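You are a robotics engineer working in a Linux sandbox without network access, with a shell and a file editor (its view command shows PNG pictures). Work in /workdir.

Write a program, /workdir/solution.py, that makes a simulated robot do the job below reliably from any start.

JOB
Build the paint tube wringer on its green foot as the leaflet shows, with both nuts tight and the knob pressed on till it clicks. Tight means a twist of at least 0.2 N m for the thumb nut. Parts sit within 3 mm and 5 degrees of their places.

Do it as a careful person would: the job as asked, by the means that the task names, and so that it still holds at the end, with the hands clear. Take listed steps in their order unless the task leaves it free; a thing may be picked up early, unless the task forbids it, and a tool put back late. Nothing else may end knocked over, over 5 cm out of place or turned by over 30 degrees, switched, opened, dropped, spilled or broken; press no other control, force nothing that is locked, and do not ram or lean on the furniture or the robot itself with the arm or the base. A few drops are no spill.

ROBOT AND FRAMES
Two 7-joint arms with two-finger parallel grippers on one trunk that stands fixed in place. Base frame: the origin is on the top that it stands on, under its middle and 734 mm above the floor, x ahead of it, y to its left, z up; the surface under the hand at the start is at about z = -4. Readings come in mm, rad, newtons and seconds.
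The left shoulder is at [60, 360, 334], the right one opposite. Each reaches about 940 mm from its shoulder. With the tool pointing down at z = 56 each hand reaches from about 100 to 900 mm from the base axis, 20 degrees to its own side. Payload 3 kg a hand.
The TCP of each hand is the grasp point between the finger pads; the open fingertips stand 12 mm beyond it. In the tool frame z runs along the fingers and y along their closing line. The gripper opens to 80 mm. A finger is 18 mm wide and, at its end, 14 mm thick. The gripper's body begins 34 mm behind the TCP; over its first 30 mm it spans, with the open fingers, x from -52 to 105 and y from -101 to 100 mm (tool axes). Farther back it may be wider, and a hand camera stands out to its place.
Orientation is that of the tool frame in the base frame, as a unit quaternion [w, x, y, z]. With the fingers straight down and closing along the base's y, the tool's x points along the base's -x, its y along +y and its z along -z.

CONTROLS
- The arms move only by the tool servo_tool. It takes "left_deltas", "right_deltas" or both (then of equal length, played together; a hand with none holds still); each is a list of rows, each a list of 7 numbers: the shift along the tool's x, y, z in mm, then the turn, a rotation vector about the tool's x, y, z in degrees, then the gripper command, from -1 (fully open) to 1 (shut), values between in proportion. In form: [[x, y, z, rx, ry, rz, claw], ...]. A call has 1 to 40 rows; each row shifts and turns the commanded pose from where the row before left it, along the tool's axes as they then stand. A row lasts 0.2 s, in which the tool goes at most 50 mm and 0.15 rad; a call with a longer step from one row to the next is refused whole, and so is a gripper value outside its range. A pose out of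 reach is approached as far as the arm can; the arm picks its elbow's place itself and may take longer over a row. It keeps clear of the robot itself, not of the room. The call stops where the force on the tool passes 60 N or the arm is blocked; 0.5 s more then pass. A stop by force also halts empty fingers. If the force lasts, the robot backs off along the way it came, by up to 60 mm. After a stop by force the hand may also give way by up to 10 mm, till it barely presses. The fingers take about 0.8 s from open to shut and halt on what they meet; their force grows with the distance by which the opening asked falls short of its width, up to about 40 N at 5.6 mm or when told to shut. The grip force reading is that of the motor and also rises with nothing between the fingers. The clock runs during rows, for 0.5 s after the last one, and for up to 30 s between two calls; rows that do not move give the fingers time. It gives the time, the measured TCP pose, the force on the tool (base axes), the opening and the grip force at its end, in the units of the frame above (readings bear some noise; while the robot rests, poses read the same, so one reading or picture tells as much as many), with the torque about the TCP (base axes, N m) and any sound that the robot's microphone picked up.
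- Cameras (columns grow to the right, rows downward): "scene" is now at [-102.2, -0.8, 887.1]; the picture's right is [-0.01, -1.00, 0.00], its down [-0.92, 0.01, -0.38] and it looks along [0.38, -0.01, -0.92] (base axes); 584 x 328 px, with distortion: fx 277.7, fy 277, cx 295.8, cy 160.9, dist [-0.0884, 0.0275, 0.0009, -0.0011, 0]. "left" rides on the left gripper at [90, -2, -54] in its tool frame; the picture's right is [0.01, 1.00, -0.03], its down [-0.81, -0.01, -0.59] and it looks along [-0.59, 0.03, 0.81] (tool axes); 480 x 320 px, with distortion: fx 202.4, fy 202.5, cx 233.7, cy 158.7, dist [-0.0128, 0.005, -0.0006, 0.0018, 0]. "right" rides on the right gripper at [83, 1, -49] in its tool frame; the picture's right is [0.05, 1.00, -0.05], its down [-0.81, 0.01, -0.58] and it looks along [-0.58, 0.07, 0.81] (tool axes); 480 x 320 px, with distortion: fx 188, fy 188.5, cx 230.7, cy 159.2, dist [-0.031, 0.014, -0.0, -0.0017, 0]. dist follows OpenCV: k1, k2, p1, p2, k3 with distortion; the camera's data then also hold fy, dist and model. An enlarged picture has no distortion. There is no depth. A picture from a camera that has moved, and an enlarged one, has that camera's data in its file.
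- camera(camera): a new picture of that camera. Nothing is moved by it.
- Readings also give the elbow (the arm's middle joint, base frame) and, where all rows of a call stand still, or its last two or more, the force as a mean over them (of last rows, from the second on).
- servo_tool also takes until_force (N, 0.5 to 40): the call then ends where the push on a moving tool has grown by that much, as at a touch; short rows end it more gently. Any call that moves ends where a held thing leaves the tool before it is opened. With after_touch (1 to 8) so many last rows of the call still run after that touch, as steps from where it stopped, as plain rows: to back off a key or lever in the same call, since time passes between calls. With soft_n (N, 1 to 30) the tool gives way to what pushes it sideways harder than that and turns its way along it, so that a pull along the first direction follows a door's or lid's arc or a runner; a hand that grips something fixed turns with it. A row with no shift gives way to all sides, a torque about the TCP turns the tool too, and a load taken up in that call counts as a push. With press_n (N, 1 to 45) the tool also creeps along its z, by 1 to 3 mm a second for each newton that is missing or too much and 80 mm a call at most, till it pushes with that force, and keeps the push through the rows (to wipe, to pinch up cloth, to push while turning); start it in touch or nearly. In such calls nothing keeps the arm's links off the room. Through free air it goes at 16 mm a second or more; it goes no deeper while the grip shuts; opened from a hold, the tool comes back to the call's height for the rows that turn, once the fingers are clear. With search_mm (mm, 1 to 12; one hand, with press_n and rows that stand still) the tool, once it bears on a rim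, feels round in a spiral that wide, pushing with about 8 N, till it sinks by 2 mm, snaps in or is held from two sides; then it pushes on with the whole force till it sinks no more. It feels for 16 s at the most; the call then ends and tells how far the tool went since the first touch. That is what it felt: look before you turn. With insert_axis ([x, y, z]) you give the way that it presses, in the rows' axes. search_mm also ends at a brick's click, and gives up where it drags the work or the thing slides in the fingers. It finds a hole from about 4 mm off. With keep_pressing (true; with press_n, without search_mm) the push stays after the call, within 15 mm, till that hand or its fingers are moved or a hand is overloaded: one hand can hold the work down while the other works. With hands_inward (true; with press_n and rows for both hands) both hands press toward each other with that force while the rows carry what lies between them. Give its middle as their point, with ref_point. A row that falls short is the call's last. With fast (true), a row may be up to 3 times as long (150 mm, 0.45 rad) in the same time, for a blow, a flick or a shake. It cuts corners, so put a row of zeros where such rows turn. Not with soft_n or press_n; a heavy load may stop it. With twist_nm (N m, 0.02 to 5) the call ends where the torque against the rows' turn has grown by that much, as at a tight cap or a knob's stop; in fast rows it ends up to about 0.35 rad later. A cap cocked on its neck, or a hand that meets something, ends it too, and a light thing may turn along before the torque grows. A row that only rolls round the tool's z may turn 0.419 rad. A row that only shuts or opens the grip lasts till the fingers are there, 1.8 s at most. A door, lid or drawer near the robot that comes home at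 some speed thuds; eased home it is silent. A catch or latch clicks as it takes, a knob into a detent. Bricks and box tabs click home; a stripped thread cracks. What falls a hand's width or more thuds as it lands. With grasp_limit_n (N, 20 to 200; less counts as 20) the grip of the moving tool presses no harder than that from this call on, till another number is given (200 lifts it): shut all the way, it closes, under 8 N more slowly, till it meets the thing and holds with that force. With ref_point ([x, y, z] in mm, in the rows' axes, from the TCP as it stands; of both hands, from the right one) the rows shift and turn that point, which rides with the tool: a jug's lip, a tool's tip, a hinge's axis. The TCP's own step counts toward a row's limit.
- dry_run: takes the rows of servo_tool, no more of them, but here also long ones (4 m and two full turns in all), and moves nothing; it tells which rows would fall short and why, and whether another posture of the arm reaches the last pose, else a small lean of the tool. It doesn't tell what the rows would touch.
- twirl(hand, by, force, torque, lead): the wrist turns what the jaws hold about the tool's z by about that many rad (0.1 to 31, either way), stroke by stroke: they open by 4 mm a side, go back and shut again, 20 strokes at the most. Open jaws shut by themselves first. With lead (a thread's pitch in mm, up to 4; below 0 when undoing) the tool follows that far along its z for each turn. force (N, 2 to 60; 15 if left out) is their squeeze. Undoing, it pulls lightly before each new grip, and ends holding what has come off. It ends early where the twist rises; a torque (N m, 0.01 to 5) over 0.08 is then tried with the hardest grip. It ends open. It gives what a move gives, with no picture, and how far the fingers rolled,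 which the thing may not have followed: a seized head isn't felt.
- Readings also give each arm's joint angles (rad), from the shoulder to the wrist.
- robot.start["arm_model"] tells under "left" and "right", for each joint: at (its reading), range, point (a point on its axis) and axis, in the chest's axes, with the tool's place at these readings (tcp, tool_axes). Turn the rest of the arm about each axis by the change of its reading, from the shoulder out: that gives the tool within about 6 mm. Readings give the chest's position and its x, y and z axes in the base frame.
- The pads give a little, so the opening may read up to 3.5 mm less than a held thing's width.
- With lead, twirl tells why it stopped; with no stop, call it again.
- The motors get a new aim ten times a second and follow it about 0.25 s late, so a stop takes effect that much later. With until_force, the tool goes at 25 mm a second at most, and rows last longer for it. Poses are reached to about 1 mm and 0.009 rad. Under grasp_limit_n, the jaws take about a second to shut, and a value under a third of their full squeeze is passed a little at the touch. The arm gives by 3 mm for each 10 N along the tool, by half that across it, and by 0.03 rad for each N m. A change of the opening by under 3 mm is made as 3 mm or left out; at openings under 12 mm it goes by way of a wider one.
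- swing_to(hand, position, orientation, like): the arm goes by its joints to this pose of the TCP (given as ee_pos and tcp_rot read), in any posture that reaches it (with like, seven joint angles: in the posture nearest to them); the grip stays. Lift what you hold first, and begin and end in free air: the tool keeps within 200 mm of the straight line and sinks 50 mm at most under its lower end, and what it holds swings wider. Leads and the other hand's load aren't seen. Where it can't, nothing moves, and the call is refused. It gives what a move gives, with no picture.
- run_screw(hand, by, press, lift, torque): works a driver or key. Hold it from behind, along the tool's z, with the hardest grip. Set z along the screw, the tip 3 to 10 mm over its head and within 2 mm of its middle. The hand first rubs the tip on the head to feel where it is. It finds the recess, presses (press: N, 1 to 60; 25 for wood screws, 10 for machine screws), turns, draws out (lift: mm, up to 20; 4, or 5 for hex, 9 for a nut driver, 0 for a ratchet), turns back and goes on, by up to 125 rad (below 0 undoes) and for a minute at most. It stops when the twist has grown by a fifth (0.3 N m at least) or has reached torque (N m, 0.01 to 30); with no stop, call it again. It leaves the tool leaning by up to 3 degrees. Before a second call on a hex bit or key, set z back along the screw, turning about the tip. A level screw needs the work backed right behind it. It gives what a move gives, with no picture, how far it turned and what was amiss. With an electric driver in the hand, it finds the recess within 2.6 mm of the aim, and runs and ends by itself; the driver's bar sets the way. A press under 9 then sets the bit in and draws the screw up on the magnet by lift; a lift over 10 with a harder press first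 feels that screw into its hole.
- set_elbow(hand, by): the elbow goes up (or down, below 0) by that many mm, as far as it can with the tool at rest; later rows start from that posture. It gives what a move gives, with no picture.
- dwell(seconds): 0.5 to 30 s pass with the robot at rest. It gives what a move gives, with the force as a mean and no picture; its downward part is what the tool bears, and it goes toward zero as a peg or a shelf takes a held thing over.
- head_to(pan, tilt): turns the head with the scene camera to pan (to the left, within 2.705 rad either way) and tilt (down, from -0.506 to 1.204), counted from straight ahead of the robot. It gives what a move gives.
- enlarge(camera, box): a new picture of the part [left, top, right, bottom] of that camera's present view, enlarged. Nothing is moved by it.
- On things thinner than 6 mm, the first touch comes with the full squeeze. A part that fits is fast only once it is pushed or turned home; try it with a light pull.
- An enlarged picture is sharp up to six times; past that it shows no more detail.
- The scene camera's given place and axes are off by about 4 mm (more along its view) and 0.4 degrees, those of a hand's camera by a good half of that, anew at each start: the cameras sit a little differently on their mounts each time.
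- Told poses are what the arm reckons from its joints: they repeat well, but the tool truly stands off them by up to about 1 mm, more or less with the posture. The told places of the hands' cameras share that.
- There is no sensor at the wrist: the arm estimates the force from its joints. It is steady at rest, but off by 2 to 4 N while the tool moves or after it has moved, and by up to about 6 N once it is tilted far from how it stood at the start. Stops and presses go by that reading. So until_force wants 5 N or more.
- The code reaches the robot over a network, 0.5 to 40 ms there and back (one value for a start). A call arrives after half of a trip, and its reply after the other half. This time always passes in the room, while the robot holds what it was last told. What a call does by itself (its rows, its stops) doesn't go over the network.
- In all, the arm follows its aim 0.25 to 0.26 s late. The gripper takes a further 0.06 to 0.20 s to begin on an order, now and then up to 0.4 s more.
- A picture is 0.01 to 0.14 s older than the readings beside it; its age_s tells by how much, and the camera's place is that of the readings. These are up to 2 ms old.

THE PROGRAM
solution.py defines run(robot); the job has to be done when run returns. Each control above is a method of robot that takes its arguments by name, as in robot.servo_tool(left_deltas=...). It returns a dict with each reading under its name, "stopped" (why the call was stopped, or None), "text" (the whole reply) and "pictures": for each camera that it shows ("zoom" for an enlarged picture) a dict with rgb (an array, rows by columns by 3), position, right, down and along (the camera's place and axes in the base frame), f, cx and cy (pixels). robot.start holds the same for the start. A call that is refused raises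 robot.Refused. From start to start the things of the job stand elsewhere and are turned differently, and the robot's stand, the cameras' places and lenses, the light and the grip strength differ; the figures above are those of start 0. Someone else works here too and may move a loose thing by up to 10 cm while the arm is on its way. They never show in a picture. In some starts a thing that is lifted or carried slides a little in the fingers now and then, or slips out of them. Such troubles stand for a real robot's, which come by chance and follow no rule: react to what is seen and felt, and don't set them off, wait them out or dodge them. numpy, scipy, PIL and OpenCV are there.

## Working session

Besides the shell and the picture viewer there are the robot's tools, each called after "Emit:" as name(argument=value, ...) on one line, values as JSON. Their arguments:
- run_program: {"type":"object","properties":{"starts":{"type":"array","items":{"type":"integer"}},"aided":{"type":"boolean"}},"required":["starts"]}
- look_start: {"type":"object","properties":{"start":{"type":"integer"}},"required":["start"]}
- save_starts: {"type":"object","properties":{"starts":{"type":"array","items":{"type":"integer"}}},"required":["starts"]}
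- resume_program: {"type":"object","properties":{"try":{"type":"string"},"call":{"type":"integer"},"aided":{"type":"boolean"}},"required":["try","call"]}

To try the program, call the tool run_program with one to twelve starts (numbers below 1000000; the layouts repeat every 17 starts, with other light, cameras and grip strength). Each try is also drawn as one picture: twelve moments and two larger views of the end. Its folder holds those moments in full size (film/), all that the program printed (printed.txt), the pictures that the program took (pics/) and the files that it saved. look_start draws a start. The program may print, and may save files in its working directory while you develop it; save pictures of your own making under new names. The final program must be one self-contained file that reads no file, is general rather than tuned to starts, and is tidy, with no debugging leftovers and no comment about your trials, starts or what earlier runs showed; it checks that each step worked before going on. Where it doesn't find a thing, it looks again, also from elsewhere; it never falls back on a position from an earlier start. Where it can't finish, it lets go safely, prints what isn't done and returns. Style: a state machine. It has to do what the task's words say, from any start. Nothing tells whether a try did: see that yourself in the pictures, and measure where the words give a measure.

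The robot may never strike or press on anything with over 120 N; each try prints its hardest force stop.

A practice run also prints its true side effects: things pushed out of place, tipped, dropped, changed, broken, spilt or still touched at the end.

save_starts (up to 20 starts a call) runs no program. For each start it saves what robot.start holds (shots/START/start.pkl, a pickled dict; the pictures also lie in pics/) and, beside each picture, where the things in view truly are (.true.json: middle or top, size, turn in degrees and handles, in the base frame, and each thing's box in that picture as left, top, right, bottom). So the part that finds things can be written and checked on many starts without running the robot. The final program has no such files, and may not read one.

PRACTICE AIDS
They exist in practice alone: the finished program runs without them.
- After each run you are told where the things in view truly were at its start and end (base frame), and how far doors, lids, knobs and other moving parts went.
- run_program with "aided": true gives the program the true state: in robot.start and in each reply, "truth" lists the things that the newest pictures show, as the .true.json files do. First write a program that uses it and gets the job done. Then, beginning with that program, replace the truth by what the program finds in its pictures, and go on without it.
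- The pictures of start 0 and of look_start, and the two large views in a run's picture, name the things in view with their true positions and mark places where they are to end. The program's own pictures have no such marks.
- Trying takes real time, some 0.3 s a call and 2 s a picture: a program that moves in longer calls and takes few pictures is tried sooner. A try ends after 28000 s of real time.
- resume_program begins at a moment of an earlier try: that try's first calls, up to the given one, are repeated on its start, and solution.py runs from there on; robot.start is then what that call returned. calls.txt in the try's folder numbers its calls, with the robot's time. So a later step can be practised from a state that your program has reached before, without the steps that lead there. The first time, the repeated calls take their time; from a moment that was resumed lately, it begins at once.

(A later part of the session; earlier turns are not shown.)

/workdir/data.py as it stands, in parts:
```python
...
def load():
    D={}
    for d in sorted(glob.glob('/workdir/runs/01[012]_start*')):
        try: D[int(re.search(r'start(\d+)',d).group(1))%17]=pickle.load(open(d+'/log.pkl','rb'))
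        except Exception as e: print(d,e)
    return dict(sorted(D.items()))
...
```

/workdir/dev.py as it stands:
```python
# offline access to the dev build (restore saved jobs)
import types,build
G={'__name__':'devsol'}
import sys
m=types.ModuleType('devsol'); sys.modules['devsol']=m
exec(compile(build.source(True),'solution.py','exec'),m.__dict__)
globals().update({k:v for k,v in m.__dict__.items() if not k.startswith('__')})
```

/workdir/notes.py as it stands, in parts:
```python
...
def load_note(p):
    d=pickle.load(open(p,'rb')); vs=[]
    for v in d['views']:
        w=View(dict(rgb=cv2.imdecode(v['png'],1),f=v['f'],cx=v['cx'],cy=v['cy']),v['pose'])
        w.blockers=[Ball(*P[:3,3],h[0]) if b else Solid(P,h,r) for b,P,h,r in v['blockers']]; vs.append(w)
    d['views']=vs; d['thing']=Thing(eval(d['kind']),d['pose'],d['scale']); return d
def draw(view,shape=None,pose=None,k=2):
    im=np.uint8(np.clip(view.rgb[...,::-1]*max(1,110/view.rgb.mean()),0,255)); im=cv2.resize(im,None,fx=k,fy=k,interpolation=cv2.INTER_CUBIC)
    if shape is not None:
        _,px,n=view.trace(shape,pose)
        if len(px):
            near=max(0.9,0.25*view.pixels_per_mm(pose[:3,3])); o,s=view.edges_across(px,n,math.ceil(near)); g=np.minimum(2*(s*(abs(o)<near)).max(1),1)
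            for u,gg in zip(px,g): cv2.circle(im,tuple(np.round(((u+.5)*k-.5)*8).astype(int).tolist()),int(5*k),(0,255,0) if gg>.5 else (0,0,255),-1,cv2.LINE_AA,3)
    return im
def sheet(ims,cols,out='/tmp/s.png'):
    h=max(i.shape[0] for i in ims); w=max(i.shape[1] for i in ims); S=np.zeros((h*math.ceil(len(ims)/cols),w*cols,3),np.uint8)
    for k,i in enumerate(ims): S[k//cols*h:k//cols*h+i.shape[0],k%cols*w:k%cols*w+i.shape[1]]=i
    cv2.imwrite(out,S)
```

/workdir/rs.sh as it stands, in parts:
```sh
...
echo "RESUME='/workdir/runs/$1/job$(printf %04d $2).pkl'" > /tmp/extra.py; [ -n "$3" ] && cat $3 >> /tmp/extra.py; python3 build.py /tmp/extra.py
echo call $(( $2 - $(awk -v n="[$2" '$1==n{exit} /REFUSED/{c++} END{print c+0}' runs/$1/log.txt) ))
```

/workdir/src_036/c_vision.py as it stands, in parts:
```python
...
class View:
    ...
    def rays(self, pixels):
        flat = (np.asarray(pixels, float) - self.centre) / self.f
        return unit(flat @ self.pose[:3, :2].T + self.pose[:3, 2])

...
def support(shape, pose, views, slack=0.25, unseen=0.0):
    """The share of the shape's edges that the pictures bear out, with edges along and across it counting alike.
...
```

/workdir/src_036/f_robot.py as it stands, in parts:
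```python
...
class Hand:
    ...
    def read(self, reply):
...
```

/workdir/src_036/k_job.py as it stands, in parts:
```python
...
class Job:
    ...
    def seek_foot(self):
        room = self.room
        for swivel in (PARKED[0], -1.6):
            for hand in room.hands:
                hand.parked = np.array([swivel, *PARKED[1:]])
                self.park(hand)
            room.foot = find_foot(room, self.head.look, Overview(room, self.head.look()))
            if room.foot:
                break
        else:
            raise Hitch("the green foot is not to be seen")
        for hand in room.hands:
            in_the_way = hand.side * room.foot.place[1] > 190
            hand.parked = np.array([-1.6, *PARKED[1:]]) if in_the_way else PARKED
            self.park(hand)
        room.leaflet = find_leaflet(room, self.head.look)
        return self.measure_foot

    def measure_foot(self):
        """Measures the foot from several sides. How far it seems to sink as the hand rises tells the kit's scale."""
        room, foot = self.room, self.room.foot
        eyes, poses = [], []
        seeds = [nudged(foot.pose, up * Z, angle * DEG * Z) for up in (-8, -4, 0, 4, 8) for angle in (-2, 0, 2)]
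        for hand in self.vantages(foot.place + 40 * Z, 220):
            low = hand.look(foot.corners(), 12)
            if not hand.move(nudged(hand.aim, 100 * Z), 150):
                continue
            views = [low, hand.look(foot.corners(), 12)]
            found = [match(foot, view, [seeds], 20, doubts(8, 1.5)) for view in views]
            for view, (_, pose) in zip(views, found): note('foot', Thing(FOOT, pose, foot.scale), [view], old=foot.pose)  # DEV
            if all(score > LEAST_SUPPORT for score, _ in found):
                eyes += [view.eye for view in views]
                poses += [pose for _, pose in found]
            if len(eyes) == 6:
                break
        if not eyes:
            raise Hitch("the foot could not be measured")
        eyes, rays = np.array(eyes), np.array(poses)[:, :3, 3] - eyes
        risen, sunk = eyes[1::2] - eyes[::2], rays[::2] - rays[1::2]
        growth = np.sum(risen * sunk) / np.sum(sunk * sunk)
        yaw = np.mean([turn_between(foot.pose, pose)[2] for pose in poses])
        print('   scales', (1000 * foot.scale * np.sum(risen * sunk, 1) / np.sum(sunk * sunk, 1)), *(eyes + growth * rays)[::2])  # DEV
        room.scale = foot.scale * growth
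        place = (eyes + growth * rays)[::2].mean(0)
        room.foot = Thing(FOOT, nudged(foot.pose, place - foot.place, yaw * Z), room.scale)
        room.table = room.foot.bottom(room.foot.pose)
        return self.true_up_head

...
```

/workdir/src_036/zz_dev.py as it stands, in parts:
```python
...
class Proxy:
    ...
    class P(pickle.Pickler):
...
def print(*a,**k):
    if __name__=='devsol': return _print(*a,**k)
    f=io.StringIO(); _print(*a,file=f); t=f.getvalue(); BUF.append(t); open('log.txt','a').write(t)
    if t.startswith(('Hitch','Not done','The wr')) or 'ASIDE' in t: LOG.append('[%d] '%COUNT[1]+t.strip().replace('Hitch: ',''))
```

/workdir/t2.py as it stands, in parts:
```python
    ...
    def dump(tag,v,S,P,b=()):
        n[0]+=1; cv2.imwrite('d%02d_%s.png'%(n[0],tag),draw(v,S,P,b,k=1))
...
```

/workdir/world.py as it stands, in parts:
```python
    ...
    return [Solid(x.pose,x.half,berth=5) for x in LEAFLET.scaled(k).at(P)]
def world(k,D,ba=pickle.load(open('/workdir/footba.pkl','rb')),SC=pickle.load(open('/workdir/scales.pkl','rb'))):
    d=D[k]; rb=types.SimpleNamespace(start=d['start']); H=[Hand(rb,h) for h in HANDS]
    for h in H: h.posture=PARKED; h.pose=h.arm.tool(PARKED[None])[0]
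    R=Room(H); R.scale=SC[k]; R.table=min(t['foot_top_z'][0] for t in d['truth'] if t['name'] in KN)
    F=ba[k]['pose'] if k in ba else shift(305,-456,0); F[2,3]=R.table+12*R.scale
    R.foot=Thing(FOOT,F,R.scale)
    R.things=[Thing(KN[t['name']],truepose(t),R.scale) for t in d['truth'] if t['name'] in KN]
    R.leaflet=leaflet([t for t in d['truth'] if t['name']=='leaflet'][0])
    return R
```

View /tmp/s.png

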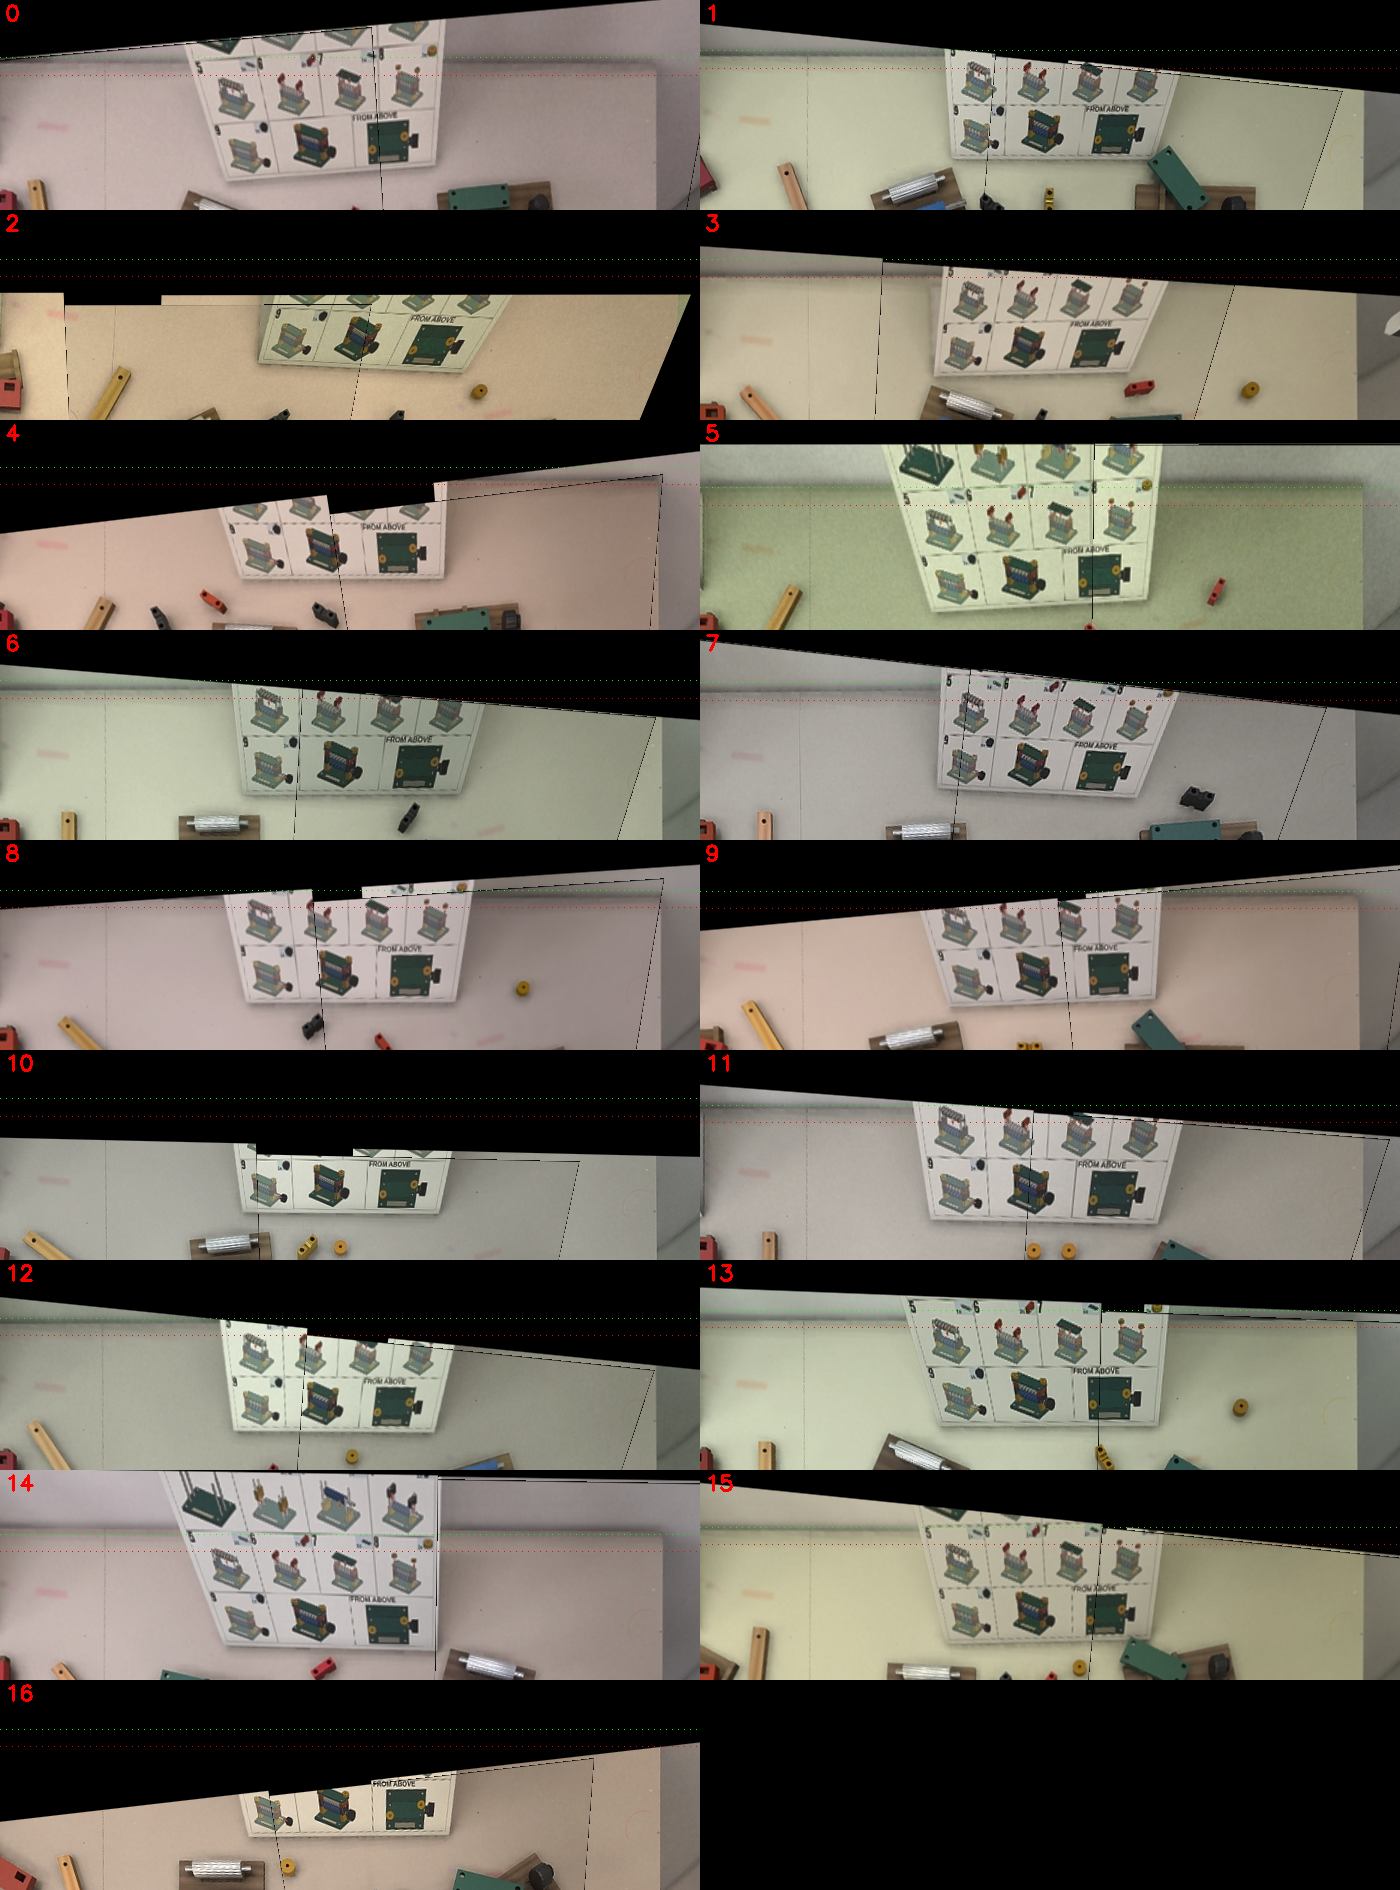

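```bash
cd /workdir; cat > /tmp/a.py <<'E'
from notes import *
ims=[]
for r,n in (('036_start35',99),('036_start35',100),('036_start40',58),('036_start40',141),('036_start40',150)):
    d=load_note('runs/%s/n%03d.pkl'%(r,n))
    for v in d['views']: ims.append(draw(v,d['thing'].shape,d['pose'],1.4))
sheet(ims,2)
E
python3 - < /tmp/a.py; cat src/c_vision.py src/b_parts.py
```

```text
# ---------------------------------------------------------------------------------------- edge fitting

class View:
    """A picture without distortion, its camera's pose, and the solids known to stand before it."""

    def __init__(self, picture, pose):
        self.rgb, self.pose, self.blockers = np.asarray(picture["rgb"]), pose, []
        self.f, self.centre = picture["f"], np.array([picture["cx"], picture["cy"]])
        self.eye = pose[:3, 3]
        self.size = np.array(self.rgb.shape[1::-1])
        smooth = cv2.GaussianBlur(self.rgb.astype(np.float32), (0, 0), 0.8)
        self.slopes = [cv2.Scharr(smooth, -1, *order, scale=1 / 32) for order in ((1, 0), (0, 1))]
        grain = float(np.median(np.linalg.norm(self.slopes[0][::3, ::3], axis=2)))
        self.faint = 2.5 * grain + 0.02 * cv2.blur(smooth.mean(2), (9, 9))
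        self.charts = {}

    def project(self, points):
        local = (points - self.eye) @ self.pose[:3, :3]
        depth = np.maximum(local[..., 2:], 1.0)
        return self.f * local[..., :2] / depth + self.centre

    def rays(self, pixels):
        flat = (np.asarray(pixels, float) - self.centre) / self.f
        return unit(flat @ self.pose[:3, :2].T + self.pose[:3, 2])

    def on_level(self, pixels, height):
        rays = self.rays(pixels)
        return self.eye + rays * (height - self.eye[2]) / np.minimum(rays[..., 2:], -1e-3)

    def pixels_per_mm(self, point):
        return self.f / max((point - self.eye) @ self.pose[:3, 2], 1.0)

    def behind(self, solids, place=None, radius=0.0):
        """The same view with these solids before it too, as far as they may hide anything near the place."""
        if place is None:
            ray = self.rays(self.size / 2)
            spread = math.acos(min(ray @ self.rays((0, 0)), ray @ self.rays(self.size)))
        else:
            ray, spread = unit(place - self.eye), math.asin(min(radius / np.linalg.norm(place - self.eye), 1))
        result = copy.copy(self)
        result.blockers = list(self.blockers)
        for solid in solids:
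            line = solid.pose[:3, 3] - self.eye
            share = np.linalg.norm(solid.half) / np.linalg.norm(line)
            if share >= 1 or unit(line) @ ray > math.cos(spread + math.asin(share)):
                result.blockers.append(solid)
        return result

    def shows(self, points, grow=0.5):
        pixels = self.project(points)
        return ((pixels > 3) & (pixels < self.size - 4)).all(1) & in_sight(self.eye, points, self.blockers, grow)

    def trace(self, shape, pose):
        """The visible edge points of the shape, with their pixels and their normals in the picture."""
        points, tangents = shape.outline(apply(inverse(pose), self.eye))
        points, tangents = apply(pose, points), tangents @ pose[:3, :3].T
        shown = self.shows(points)
        points, tangents = points[shown], tangents[shown]
        pixels = self.project(points)
        along = unit(self.project(points + 0.1 * tangents) - pixels)
        return points, pixels, along[:, ::-1] * (1, -1)

    def edges_across(self, pixels, normals, reach):
        """Offsets and strengths (0 to 1) of the picture's edges that cross each normal."""
        offsets = np.arange(-reach - 1, reach + 2, dtype=float)
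        spots = (pixels[:, None] + offsets[:, None] * normals[:, None]).astype(np.float32)
        gx, gy, faint = [cv2.remap(image, spots, None, cv2.INTER_LINEAR, borderMode=cv2.BORDER_REPLICATE)
                         for image in (*self.slopes, self.faint)]
        across = np.linalg.norm(gx * normals[:, None, :1] + gy * normals[:, None, 1:], axis=2)
        aligned = across ** 2 / ((gx ** 2 + gy ** 2).sum(2) + 1e-6)
        before, here, after = across[:, :-2], across[:, 1:-1], across[:, 2:]
        strength = (across ** 2 / (across ** 2 + faint ** 2 + 1e-6)) ** 2 * np.clip((aligned - 0.7) / 0.2, 0, 1)
        fine = np.clip(0.5 * (after - before) / (2 * here - before - after + 1e-6), -0.5, 0.5)
        return offsets[1:-1] + fine, strength[:, 1:-1] * ((here >= before) & (here > after))

    def nearness(self, step):
        """For eight directions, on a grid of that step, how near an edge across that direction is."""
        if step not in self.charts:
            gx, gy = self.slopes
            xx, xy, yy = (gx * gx).sum(2), (gx * gy).sum(2), (gy * gy).sum(2)
            angle, slope = 0.5 * np.arctan2(2 * xy, xx - yy), np.sqrt(xx + yy) / (self.faint + 1e-3)
            vector = [np.clip(100 * slope * wave(angle), -2e4, 2e4).astype(np.int16) for wave in (np.cos, np.sin)]
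            ridge = cv2.Canny(*vector, 70, 110, L2gradient=True) > 0
            layers = []
            for direction in np.arange(8) * math.pi / 8:
                aligned = ridge & (np.abs(np.cos(angle - direction)) > math.cos(22 * DEG))
                away = [cv2.distanceTransform(np.uint8(~edges), cv2.DIST_L2, 3)[::step, ::step]
                        for edges in (aligned, aligned & (slope > 3))]
                layers.append(np.exp(-0.5 * (np.minimum(away, 99) / (1.5 * step)) ** 2).mean(0))
            self.charts[step] = np.array(layers)
        return self.charts[step]

    def sensitivity(self, points, pixels, normals):
        """By how many pixels each point moves along its normal for 1 mm along each base axis."""
        depth = (points - self.eye) @ self.pose[:3, 2]
        local = np.column_stack([self.f * normals, -((pixels - self.centre) * normals).sum(1)])
        return local @ self.pose[:3, :3].T / depth[:, None]


def support(shape, pose, views, slack=0.25, unseen=0.0):
    """The share of the shape's edges that the pictures bear out, with edges along and across it counting alike.

    Edges that fall together count once. Those and edges that are out of sight count as missing with weight `unseen`.
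    """
    found, due = np.zeros((2, 2)), np.eye(2)
    for view in views:
        _, pixels, normals = view.trace(shape, pose)
        density = view.pixels_per_mm(pose[:3, 3])
        near, apart = max(0.9, slack * density), pixels - pixels[:, None]
        shares = 1 / ((np.abs(apart @ normals[..., None])[..., 0] < near) & (np.abs(normals @ normals.T) > 0.9)
                      & (np.linalg.norm(apart, axis=2) < 0.5 * shape.spacing * density)).sum(1)
        hidden = len(shape.outline(apply(inverse(pose), view.eye))[0]) - shares.sum()
        due += normals.T * shares @ normals + np.eye(2) * max(unseen * hidden, 25 - shares.sum()) / 2
        if len(pixels):
            offsets, strength = view.edges_across(pixels, normals, math.ceil(near))
            found += normals.T * shares * np.minimum(2 * (strength * (np.abs(offsets) < near)).max(1), 1) @ normals
    return float(np.trace(np.linalg.solve(due, found)) / 2 / shape.clarity)


def slide(shape, poses, view, reach, normal=Z, count=4, grain=0.5):
    """Slides each pose by up to `reach` mm, square to the normal, to match the picture; gives the best."""
    density = view.pixels_per_mm(poses[0][:3, 3])
    step = max(1, round(grain * density))
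    span = min(math.ceil(reach * density / step), 70)
    charts = np.pad(view.nearness(step), ((0, 0), (span, span + 1), (span, span + 1)))
    windows = np.lib.stride_tricks.sliding_window_view(charts, (2 * span + 1,) * 2, (1, 2))
    found = []
    for pose in poses:
        _, pixels, normals = view.trace(shape, pose)
        column, row = np.round(pixels / step).astype(int).T
        direction = np.round(np.arctan2(normals[:, 1], normals[:, 0]) * 8 / math.pi).astype(int) % 8
        scores = windows[direction, row, column].sum(0) / max(len(pixels), 30)
        best = np.array(np.unravel_index(scores.argmax(), scores.shape))[::-1]
        ray = view.rays(view.project(pose[:3, 3]) + step * (best - span))
        middle = view.eye + ray * ((pose[:3, 3] - view.eye) @ normal) / (ray @ normal)
        found.append((scores.max(), nudged(pose, middle - pose[:3, 3]) if len(pixels) else pose))
    return [pose for _, pose in sorted(found, key=lambda pair: -pair[0])[:count]]


def fit(shape, pose, views, doubt, reach=3.0):
    """Draws the shape onto the pictures' edges from within `reach` mm; gives its pose and its growth.

    `doubt` has as columns the ways in which the pose may be off, each as shift (3), turn (3), growth (1).
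    """
    state, first, growth = np.zeros(doubt.shape[1]), pose, 1.0
    for span in (reach, reach / 2, reach / 4, 0.0):
        rows, offsets, strengths, spans = [], [], [], []
        pixel_spans = [max(3, round(span * view.pixels_per_mm(pose[:3, 3]))) for view in views]
        for view, pixel_span in zip(views, pixel_spans):
            points, pixels, normals = view.trace(shape.scaled(growth), pose)
            if len(points):
                pull, arm = view.sensitivity(points, pixels, normals), points - pose[:3, 3]
                rows.append(np.column_stack([pull, np.cross(arm, pull), (arm * pull).sum(1)]) @ doubt)
                offset, strength = view.edges_across(pixels, normals, min(max(pixel_spans), 80))
                offsets.append(offset)
                strengths.append(strength)
                spans.append(np.full(len(points), pixel_span))
        if not rows:
            break
        rows, offsets, strengths, spans = map(np.concatenate, (rows, offsets, strengths, spans))
        offsets = offsets + (rows @ state)[:, None]
        for share in np.geomspace(0.5, 0.17, 8):
            width = share * spans
            weights = strengths * np.exp(-0.5 * ((offsets - (rows @ state)[:, None]) / width[:, None]) ** 2)
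            total = weights.sum(1)
            wanted = (weights * offsets).sum(1) / (total + 1e-9)
            weighted = rows.T * (total / (total + 0.2) / (2.5 * width) ** 2)
            state = np.linalg.solve(weighted @ rows + np.eye(len(state)), weighted @ wanted)
        change = doubt @ state
        pose, growth = nudged(first, change[:3], change[3:6]), 1 + change[6]
    return pose, growth


def best_of(sightings):
    """The sighting with the most support. A sighting is a support and a pose."""
    return max(sightings, key=lambda sighting: sighting[0])


def best_fit(shape, seeds, views, doubt, reach=3.0, unseen=0.0):
    """The best sighting among the fits from these seeds."""
    poses = [fit(shape, seed, views, doubt, reach)[0] for seed in seeds]
    return best_of((support(shape, pose, views, unseen=unseen), pose) for pose in poses)


def nearer_and_farther(pose, view):
    return [nudged(pose, step * unit(pose[:3, 3] - view.eye)) for step in (0, -2, 2, -4, 4, -7, 7)]


def doubts(step, degrees, growth=0.0, axes=np.eye(4)):
    """The `doubt` of a fit, from shifts along and turns about the axes of a pose."""
    result = np.zeros((7, 7))
    result[:3, :3] = axes[:3, :3] * step
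    result[3:6, 3:6] = axes[:3, :3] * np.multiply(degrees, DEG)
    result[6, 6] = growth
    return result


# ---------------------------------------------------------------------------------------- the kit
# Sizes are those of a kit of scale 1; the scale of the kit at hand is measured.
# The foot's frame lies on its top face, with x away from the label.

POST_X, POST_Y, POST_RADIUS, POST_TOP, STUD_TOP = 15.0, 51.5, 4.0, 88.0, 104.0
FOOT_HALF = (57.0, 64.5, 6.0)
HOLE_RADIUS, GROOVE_RADIUS, SHAFT_RADIUS = 4.6, 5.4, 5.0


def foot_shape():
    x, y, z = FOOT_HALF
    shape = Shape([box((-x, -y, -2 * z), (x, y, 0))], 3.0)
    shape.rectangle(-x, x, -y, y, -0.3)
    shape.rectangle(-x, x, -y, y, -2 * z)
    shape.rectangle(-52, -36, -35, 35, 0.7)
    for ahead, left in itertools.product((-1, 1), repeat=2):
        shape.arc((ahead * 46, left * 53.5, 3), 4.1)
        x, y = ahead * POST_X, left * POST_Y
        shape.solids.append(rod(x, y, POST_RADIUS, 0, POST_TOP - 2))
        shape.lathe(x, y, (8, POST_RADIUS), (POST_TOP - 2, POST_RADIUS))
        if ahead == left:
            shape.lathe(x, y, (POST_TOP - 2, POST_RADIUS), (POST_TOP, 2.5))
            shape.arc((x, y, POST_TOP), 2.5)
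        else:
            shape.solids.append(rod(x, y, 3, POST_TOP - 3, STUD_TOP - 1.5))
            shape.lathe(x, y, (POST_TOP, 3), (STUD_TOP - 1.5, 3), (STUD_TOP, 2))
            shape.arc((x, y, STUD_TOP), 2)
    return shape


def block_shape(z, groove_above, groove_below):
    x, y, r = 22.85, 6.85, GROOVE_RADIUS
    shape = Shape([box((-x, -y, -z), (-r, y, z)), box((r, -y, -z), (x, y, z)),
                   box((-x, -y, r * groove_below - z), (x, y, z - r * groove_above))], 2.0)
    for side, grooved in ((1, groove_above), (-1, groove_below)):
        for start, end in ((-x, -r), (r, x)) if grooved else ((-x, x),):
            shape.rectangle(start, end, -y, y, side * z)
        for face in (-1, 1):
            shape.arc((face * POST_X, 0, side * z), HOLE_RADIUS)
            shape.line((side * x, face * y, -z), (side * x, face * y, z))
            if grooved:
                shape.arc((0, face * y, side * z), r, X, -side * Z, 0, math.pi)
    return shape


def plate_shape():
    shape = Shape([box((-23.85, -61.85, -3.85), (23.85, 61.85, 3.85))], 3.0)
    for z in (-3.85, 3.85):
        shape.rectangle(-23.85, 23.85, -61.85, 61.85, z)
        for x, y in itertools.product((-POST_X, POST_X), (-POST_Y, POST_Y)):
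            shape.arc((x, y, z), HOLE_RADIUS)
    return shape


def roller_shape(rim, *ends):
    """Each end is the shaft's length and chamfer. The body's flanks count for less, as each flute looks like one."""
    shape = Shape([rod(0, 0, 13.7, -42.5, 42.5), rod(0, 0, rim, -43.5, 43.5)], 2.5, clarity=0.75)
    shape.lathe(0, 0, (-42.5, 14.25), (42.5, 14.25), weight=0.7)
    for side, (tip, cut) in zip((-1, 1), ends):
        shape.solids.append(rod(0, 0, SHAFT_RADIUS, 0, side * (tip - cut)))
        shape.lathe(0, 0, (side * 43.5, SHAFT_RADIUS), (side * (tip - cut), SHAFT_RADIUS), weight=1.5)
        for z, radius in ((43.5, rim), (43.5, SHAFT_RADIUS), (tip, SHAFT_RADIUS - cut)):
            shape.arc((0, 0, side * z), radius)
        shape.arc((0, 0, side * 42.5), 13.75, seen_from=-side * Z)
    return shape


def nut_shape():
    shape = Shape([rod(0, 0, 13.05, -3, 7), rod(0, 0, 7.5, -7, 0)], 2.0)
    for z in (-3, 7):
        shape.line(*[(13.5 * math.cos(a), 13.5 * math.sin(a), z) for a in np.arange(15, 376, 30) * DEG])
    for z, radius in ((7, 3.35), (-7, 3.35), (-7, 7.5)):
        shape.arc((0, 0, z), radius)
    return shape


def knob_shape():
    shape = Shape([rod(0, 0, 19.3, -15, 5), rod(0, 0, 11.65, 0, 15)], 2.0, clarity=0.75)
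    shape.lathe(0, 0, (-13.5, 20.65), (5.1, 20.65), (9, 11.65), (15, 11.65))
    for z, radius in ((15, 11.65), (15, 5.0), (9, 11.65), (5.1, 20.4), (-14.7, 19.3)):
        shape.arc((0, 0, z), radius)
    return shape


def leaflet_shape():
    """The sheet with its ruled panels; x runs up the sheet from the middle of its lower edge."""
    shape = Shape([box((0, -210, -60), (298, 210, 0))], 9.0)
    shape.rectangle(0, 298, -210, 210, 0)
    for x in (4, 91, 178.5, 266.5):
        shape.line((x, -201.5, 0), (x, 201.5, 0))
    for y, start, end in ((201.5, 4, 266), (100.7, 4, 266), (0, 91, 266), (-50.4, 4, 91), (-100.7, 91, 266),
                          (-201.5, 4, 266)):
        shape.line((start, y, 0), (end, y, 0))
    return shape


def pads_shape(width):
    """The finger pads, in the tool frame."""
    shape = Shape([], 0.8)
    for side in (-1, 1):
        for line in (((8.76, 9.28, -5.2), (8.76, 9.28, 7)), ((7.8, 8.31, -5.91), (-7.8, 8.31, -5.91)),
                     ((-8.76, 8, -5.91), (-8.76, -0.2, -5.91), (-3, -0.2, -5.91)), ((7, 0.5, 10.64), (7, 7, 10.64))):
            shape.line(*[(x, side * (width / 2 + y), z) for x, y, z in line])
    return shape


def finger_solids(width):
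    """The fingers, in the tool frame."""
    pieces = ((8.8, 0, 14, -6, 11.7), (10, 8, 21, -16, -6), (10.5, 12, 26, -34, -16))
    return [box((-x, side * (width / 2 + inner), back), (x, side * (width / 2 + outer), front))
            for side in (-1, 1) for x, inner, outer, back, front in pieces]


def gripper_solids(camera):
    """The gripper's body, its side box and cable, the wrist, and the camera on its stalk, in the tool frame."""
    return [box((-21, -102, -60), (21, 102, -34)), box((-26, -102, -105), (26, 102, -60)),
            box((-52, -16, -80), (-20, 16, -44)), box((-15, -98, -130), (15, 98, -105)), rod(0, 0, 47, -170, -105),
            Solid(shift(55, 0, -84) @ turn(-25 * DEG * Y), (38, 9, 8)),
            box((-16, -16, -34), (16, 16, -1)).moved(camera)]


@dataclass(eq=False)
class Kind:
    """A kind of part."""
    name: str
    colour: str
    shape: Shape
    half: tuple                 # half sizes of the body that is gripped
    symmetries: list            # turns that leave it looking and working the same
    ups: tuple                  # its own directions that may point up at rest, the usual one first
    is_round: bool = False
    grip_z: float = 0.0         # where along its own z the pads take it
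    grip_depth: float = 99.0    # the middle of the pads stays within this of its top
    overhang: float = 0.0       # the fingers go this much deeper where it lies high over the table
    levels: tuple = (0, 9)      # heights over the table at which it is looked for, the usual one first


def turns(count, flips=False):
    about_z = [turn(Z * 2 * math.pi * k / count) for k in range(count)]
    return about_z + [pose @ turn(X * math.pi) for pose in about_z if flips]


LEAFLET = leaflet_shape()
FOOT = Kind("foot", "green", foot_shape(), FOOT_HALF, turns(1), (Z,))
SADDLE = Kind("brass saddle", "brass", block_shape(14.85, True, False), (23, 7, 15), turns(2), (Z, Y, -Z, X),
              grip_depth=4)
SPACER = Kind("spacer block", "black", block_shape(14.85, True, True), (23, 7, 15), turns(2, True), (Z, Y, X),
              grip_depth=4)
TOP_BLOCK = Kind("top block", "red", block_shape(9.85, False, True), (23, 7, 10), turns(2), (Z, Y, -Z, X),
                 grip_depth=6)
DRIVE_ROLLER = Kind("drive roller", "blue", roller_shape(12.8, (60, 0), (84, 1.5)), (13.7, 13.7, 43), turns(24), (X,),
                    True, grip_depth=12.5, levels=(8, 0))
TOP_ROLLER = Kind("top roller", "steel", roller_shape(12.4, (60, 1), (60, 1)), (13.7, 13.7, 43), turns(24, True), (X,),
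                  True, grip_depth=12.5, levels=(8, 0))
PLATE = Kind("bridge plate", "green", plate_shape(), (24, 62, 4), turns(2, True), (Z,), overhang=4.5,
             levels=(18, 8, 0))
NUT = Kind("thumb nut", "brass", nut_shape(), (13.2, 13.2, 7), turns(12), (Z, -Z, X), True)
KNOB = Kind("knob", "black", knob_shape(), (20.3, 20.3, 15), turns(24), (X, Z, -Z), True, grip_z=-5, levels=(9, 0))


@dataclass(eq=False)
class Seat:
    """Where a part belongs, in the foot's frame."""
    name: str
    kind: Kind
    pose: np.ndarray
    travel: float               # from where the part first meets the posts or the shaft
    may_slide: float = 0.0      # the posts guide it well enough to be let go this far above its place
    way: tuple = (0, 0, 1)      # the side from which it comes


def leaflet_seats():
    """The seats in the order of the leaflet's steps."""
    sides = (("right", -1), ("left", 1))
    to_right = turn(X * math.pi / 2)

    def blocks(kind, bottom):
        return [Seat(f"{name} {kind.name}", kind, shift(0, side * POST_Y, bottom + kind.half[2]),
                     STUD_TOP - bottom, POST_TOP - bottom - 15) for name, side in sides]

    def roller(kind, height):
        return Seat(kind.name, kind, shift(z=height) @ to_right, STUD_TOP - height + SHAFT_RADIUS)

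    nuts = [Seat(f"{name} {NUT.name}", NUT, shift(-side * POST_X, side * POST_Y, 95), STUD_TOP - POST_TOP)
            for name, side in sides]
    return [*blocks(SADDLE, 0), roller(DRIVE_ROLLER, 30), *blocks(SPACER, 30), roller(TOP_ROLLER, 60),
            *blocks(TOP_BLOCK, 60), Seat(PLATE.name, PLATE, shift(z=84), STUD_TOP - 80), *nuts,
            Seat(KNOB.name, KNOB, shift(0, -79.3, 30) @ inverse(to_right), 21, way=(0, -1, 0))]


SEATS = leaflet_seats()
```

View /tmp/s.png

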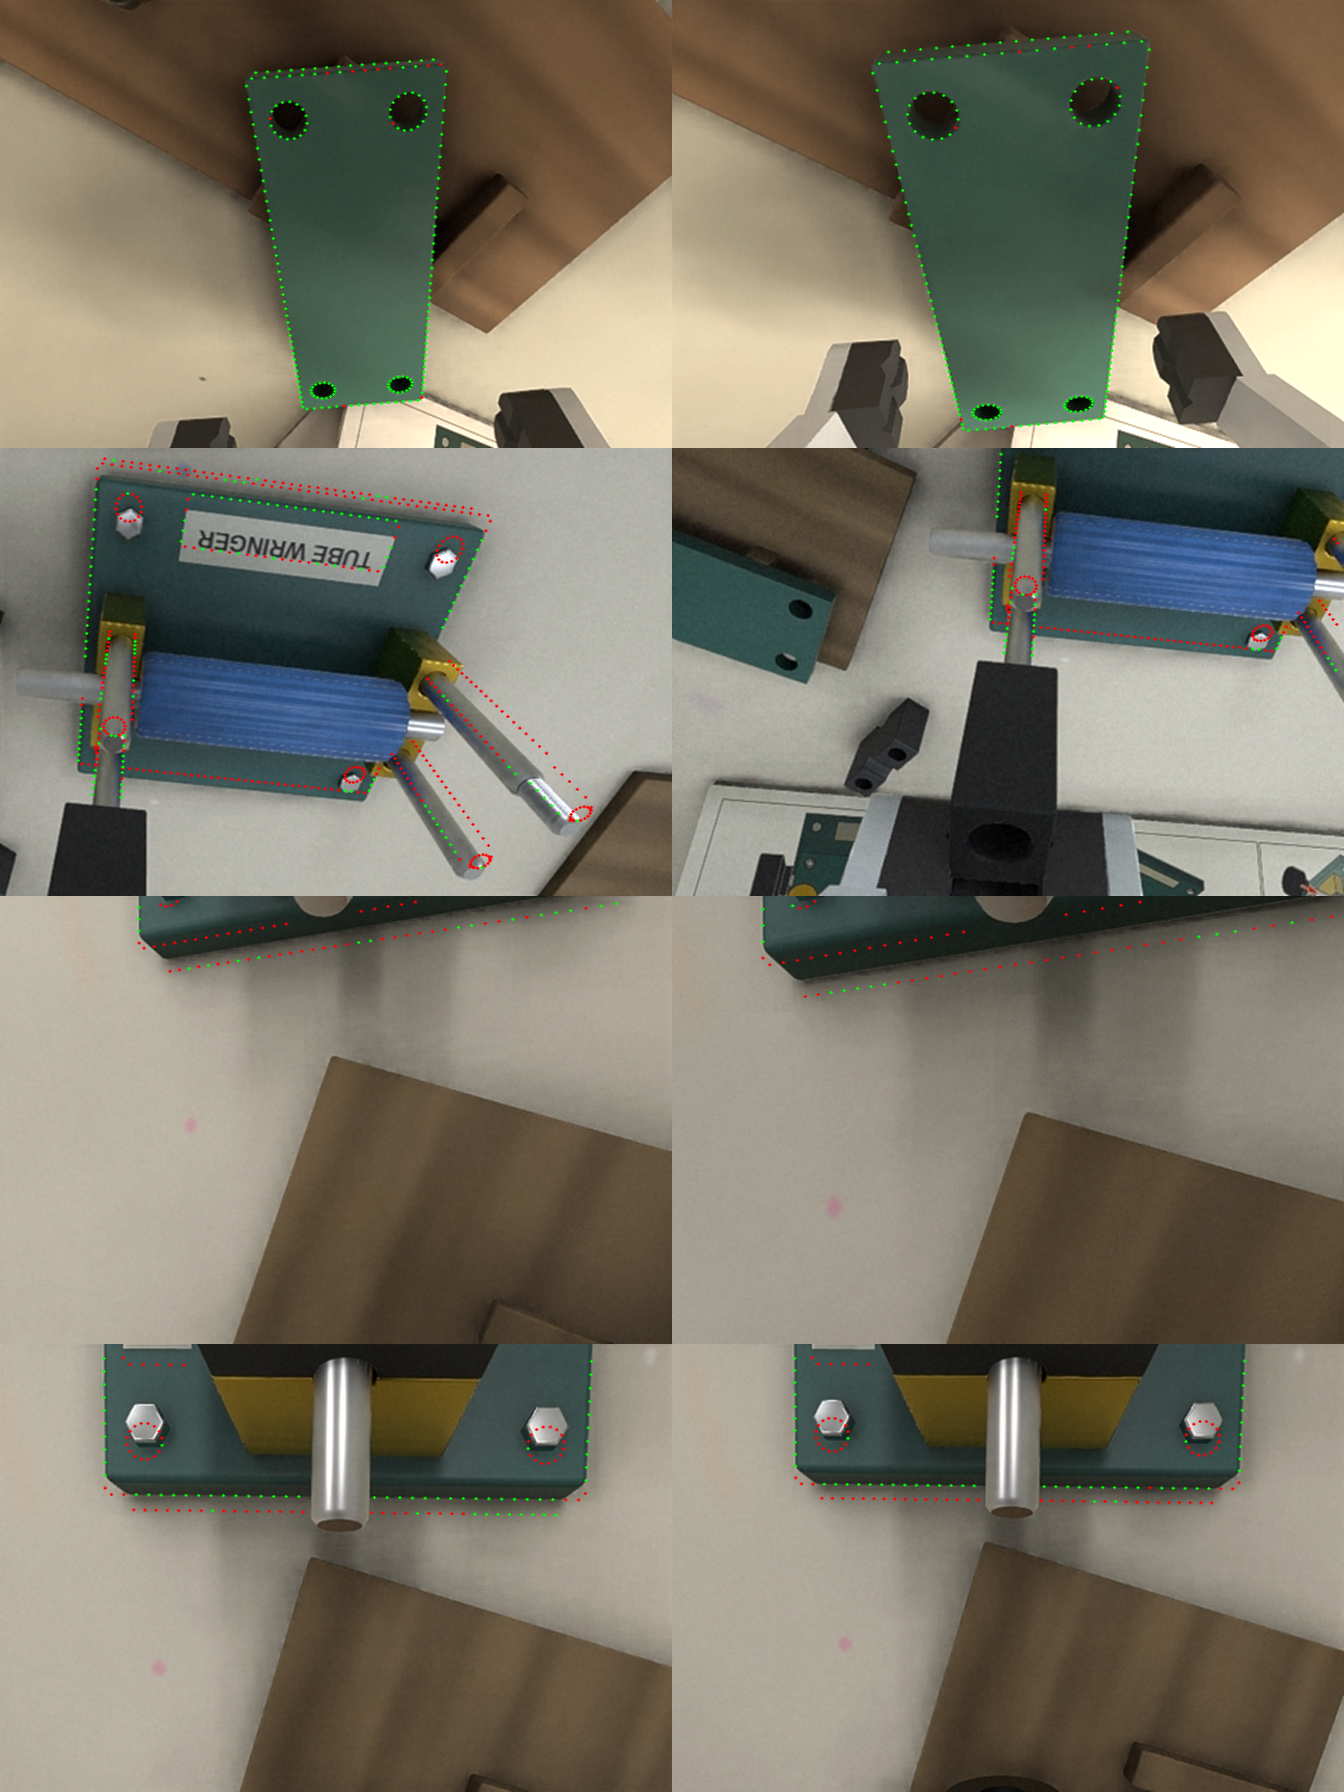

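```bash
cd /workdir; cat > /tmp/a.py <<'E'
from notes import *
import re
SC=pickle.load(open('scales.pkl','rb'))
out={}
for r in sorted(glob.glob('runs/03[026]_start*')):
    s=int(r.split('start')[1]); log=open(r+'/log.txt').read()
    part=log[log.index('measure_foot'):log.index('true_up_head')]
    ns=[int(x) for x in re.findall(r'^   (\d+) foot',part,re.M)]
    E=[];P=[];sup=[]
    for n in ns:
        try: d=load_note(r+'/n%03d.pkl'%n)
        except FileNotFoundError: break
        E.append(d['views'][0].pose); P.append(d['pose']); k=d['scale']; sup.append(support(d['thing'].shape,d['pose'],d['views']))
    if not E: continue
    out[r]=(np.array(E),np.array(P),k,SC[s%17],sup)
    eyes=np.array(E)[:,:3,3]; rays=np.array(P)[:,:3,3]-eyes
    risen,sunk=eyes[1::2]-eyes[::2],rays[::2]-rays[1::2]
    each=k*np.sum(risen*sunk,1)/np.sum(sunk*sunk,1)
    def ls(e,r): 
        e=e-e.mean(0); r=r-r.mean(0); return -k*np.sum(e*r)/np.sum(r*r), np.sqrt(np.sum(r*r))
    t=SC[s%17]
    print(r[5:],'%.3f'%t,'pairs',(1000*(each/t-1)).round(),'mean %.0f'%(1000*(each.mean()/t-1)),'lows %.0f (%.0f)'%(1000*(ls(eyes[::2],rays[::2])[0]/t-1),ls(eyes[::2],rays[::2])[1]),'all %.0f'%(1000*(ls(eyes,rays)[0]/t-1)))
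pickle.dump(out,open('/tmp/sc.pkl','wb'))
E
python3 - < /tmp/a.py
```

```text
030_start10 0.980 pairs [-28.   1.  -0.] mean -9 lows 3 (191) all -3
030_start11 1.080 pairs [-13.   8.   3.] mean -1 lows 7 (197) all 4
030_start12 0.959 pairs [1. 4. 8.] mean 4 lows -2 (194) all -1
030_start13 1.074 pairs [2. 3. 3.] mean 3 lows 10 (197) all 9
030_start14 1.061 pairs [ 2. -6.] mean -2 lows 6 (158) all 4
030_start15 1.041 pairs [-5.  6.  8.] mean 3 lows 3 (197) all 2
030_start16 1.070 pairs [2. 3. 8.] mean 4 lows 3 (198) all 4
030_start19 0.943 pairs [4. 1.] mean 2 lows -1 (157) all 0
030_start22 0.971 pairs [1. 7. 4.] mean 4 lows 6 (166) all 8
030_start7 1.074 pairs [-6.  7.  4.] mean 2 lows 8 (191) all 7
030_start8 0.936 pairs [5. 2. 3.] mean 3 lows 1 (187) all 2
030_start9 1.025 pairs [ 6. 12.  4.] mean 7 lows -0 (187) all 3
032_start13 1.074 pairs [ 5. -1. -1.] mean 1 lows 5 (183) all 5
032_start14 1.061 pairs [  5. -20. -12.] mean -9 lows 6 (182) all -0
032_start18 1.064 pairs [-18.  -1.   4.] mean -5 lows 0 (180) all -3
032_start19 0.943 pairs [2. 5. 3.] mean 3 lows -2 (181) all -1
032_start2 0.943 pairs [6. 4. 6.] mean 5 lows -1 (187) all -0
032_start20 1.061 pairs [-9.  6.  5.] mean 1 lows -2 (185) all -2
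032_start24 1.074 pairs [ 9. 10.  8.] mean 9 lows 7 (185) all 9
032_start28 1.080 pairs [-1.  0.  3.] mean 1 lows 2 (192) all 0
032_start3 1.061 pairs [ 7.  8. 11.] mean 8 lows 2 (180) all 2
032_start30 1.074 pairs [ 2. -1.  7.] mean 3 lows 4 (180) all 3
032_start31 1.061 pairs [-1.  4.  1.] mean 1 lows 4 (179) all 4
032_start8 0.936 pairs [-2.  6. -5.] mean -0 lows 1 (190) all 2
036_start34 0.947 pairs [ 7. -0.  6.] mean 4 lows 1 (166) all 2
036_start35 1.064 pairs [-14.   5.   4.] mean -1 lows 4 (180) all 2
036_start36 0.943 pairs [2. 2. 3.] mean 2 lows -1 (181) all 1
036_start37 1.061 pairs [-0. -1.  3.] mean 1 lows 0 (181) all -1
036_start38 1.032 pairs [ 1.  5. -7.] mean -0 lows -5 (184) all -6
036_start39 0.971 pairs [-1.  0. 10.] mean 3 lows 2 (185) all 3
036_start40 0.985 pairs [22. 10. 11.] mean 14 lows 2 (178) all 5
036_start41 1.074 pairs [-6.  6.  5.] mean 2 lows 2 (184) all 1
036_start42 0.936 pairs [-5.  4.  2.] mean 0 lows 1 (162) all 0
036_start45 1.080 pairs [ 2. -3.  6.] mean 2 lows 1 (162) all -0
036_start47 1.074 pairs [5. 5. 0.] mean 3 lows 4 (178) all 4
036_start48 1.061 pairs [ 1. -1.  1.] mean 0 lows -1 (184) all -1
```

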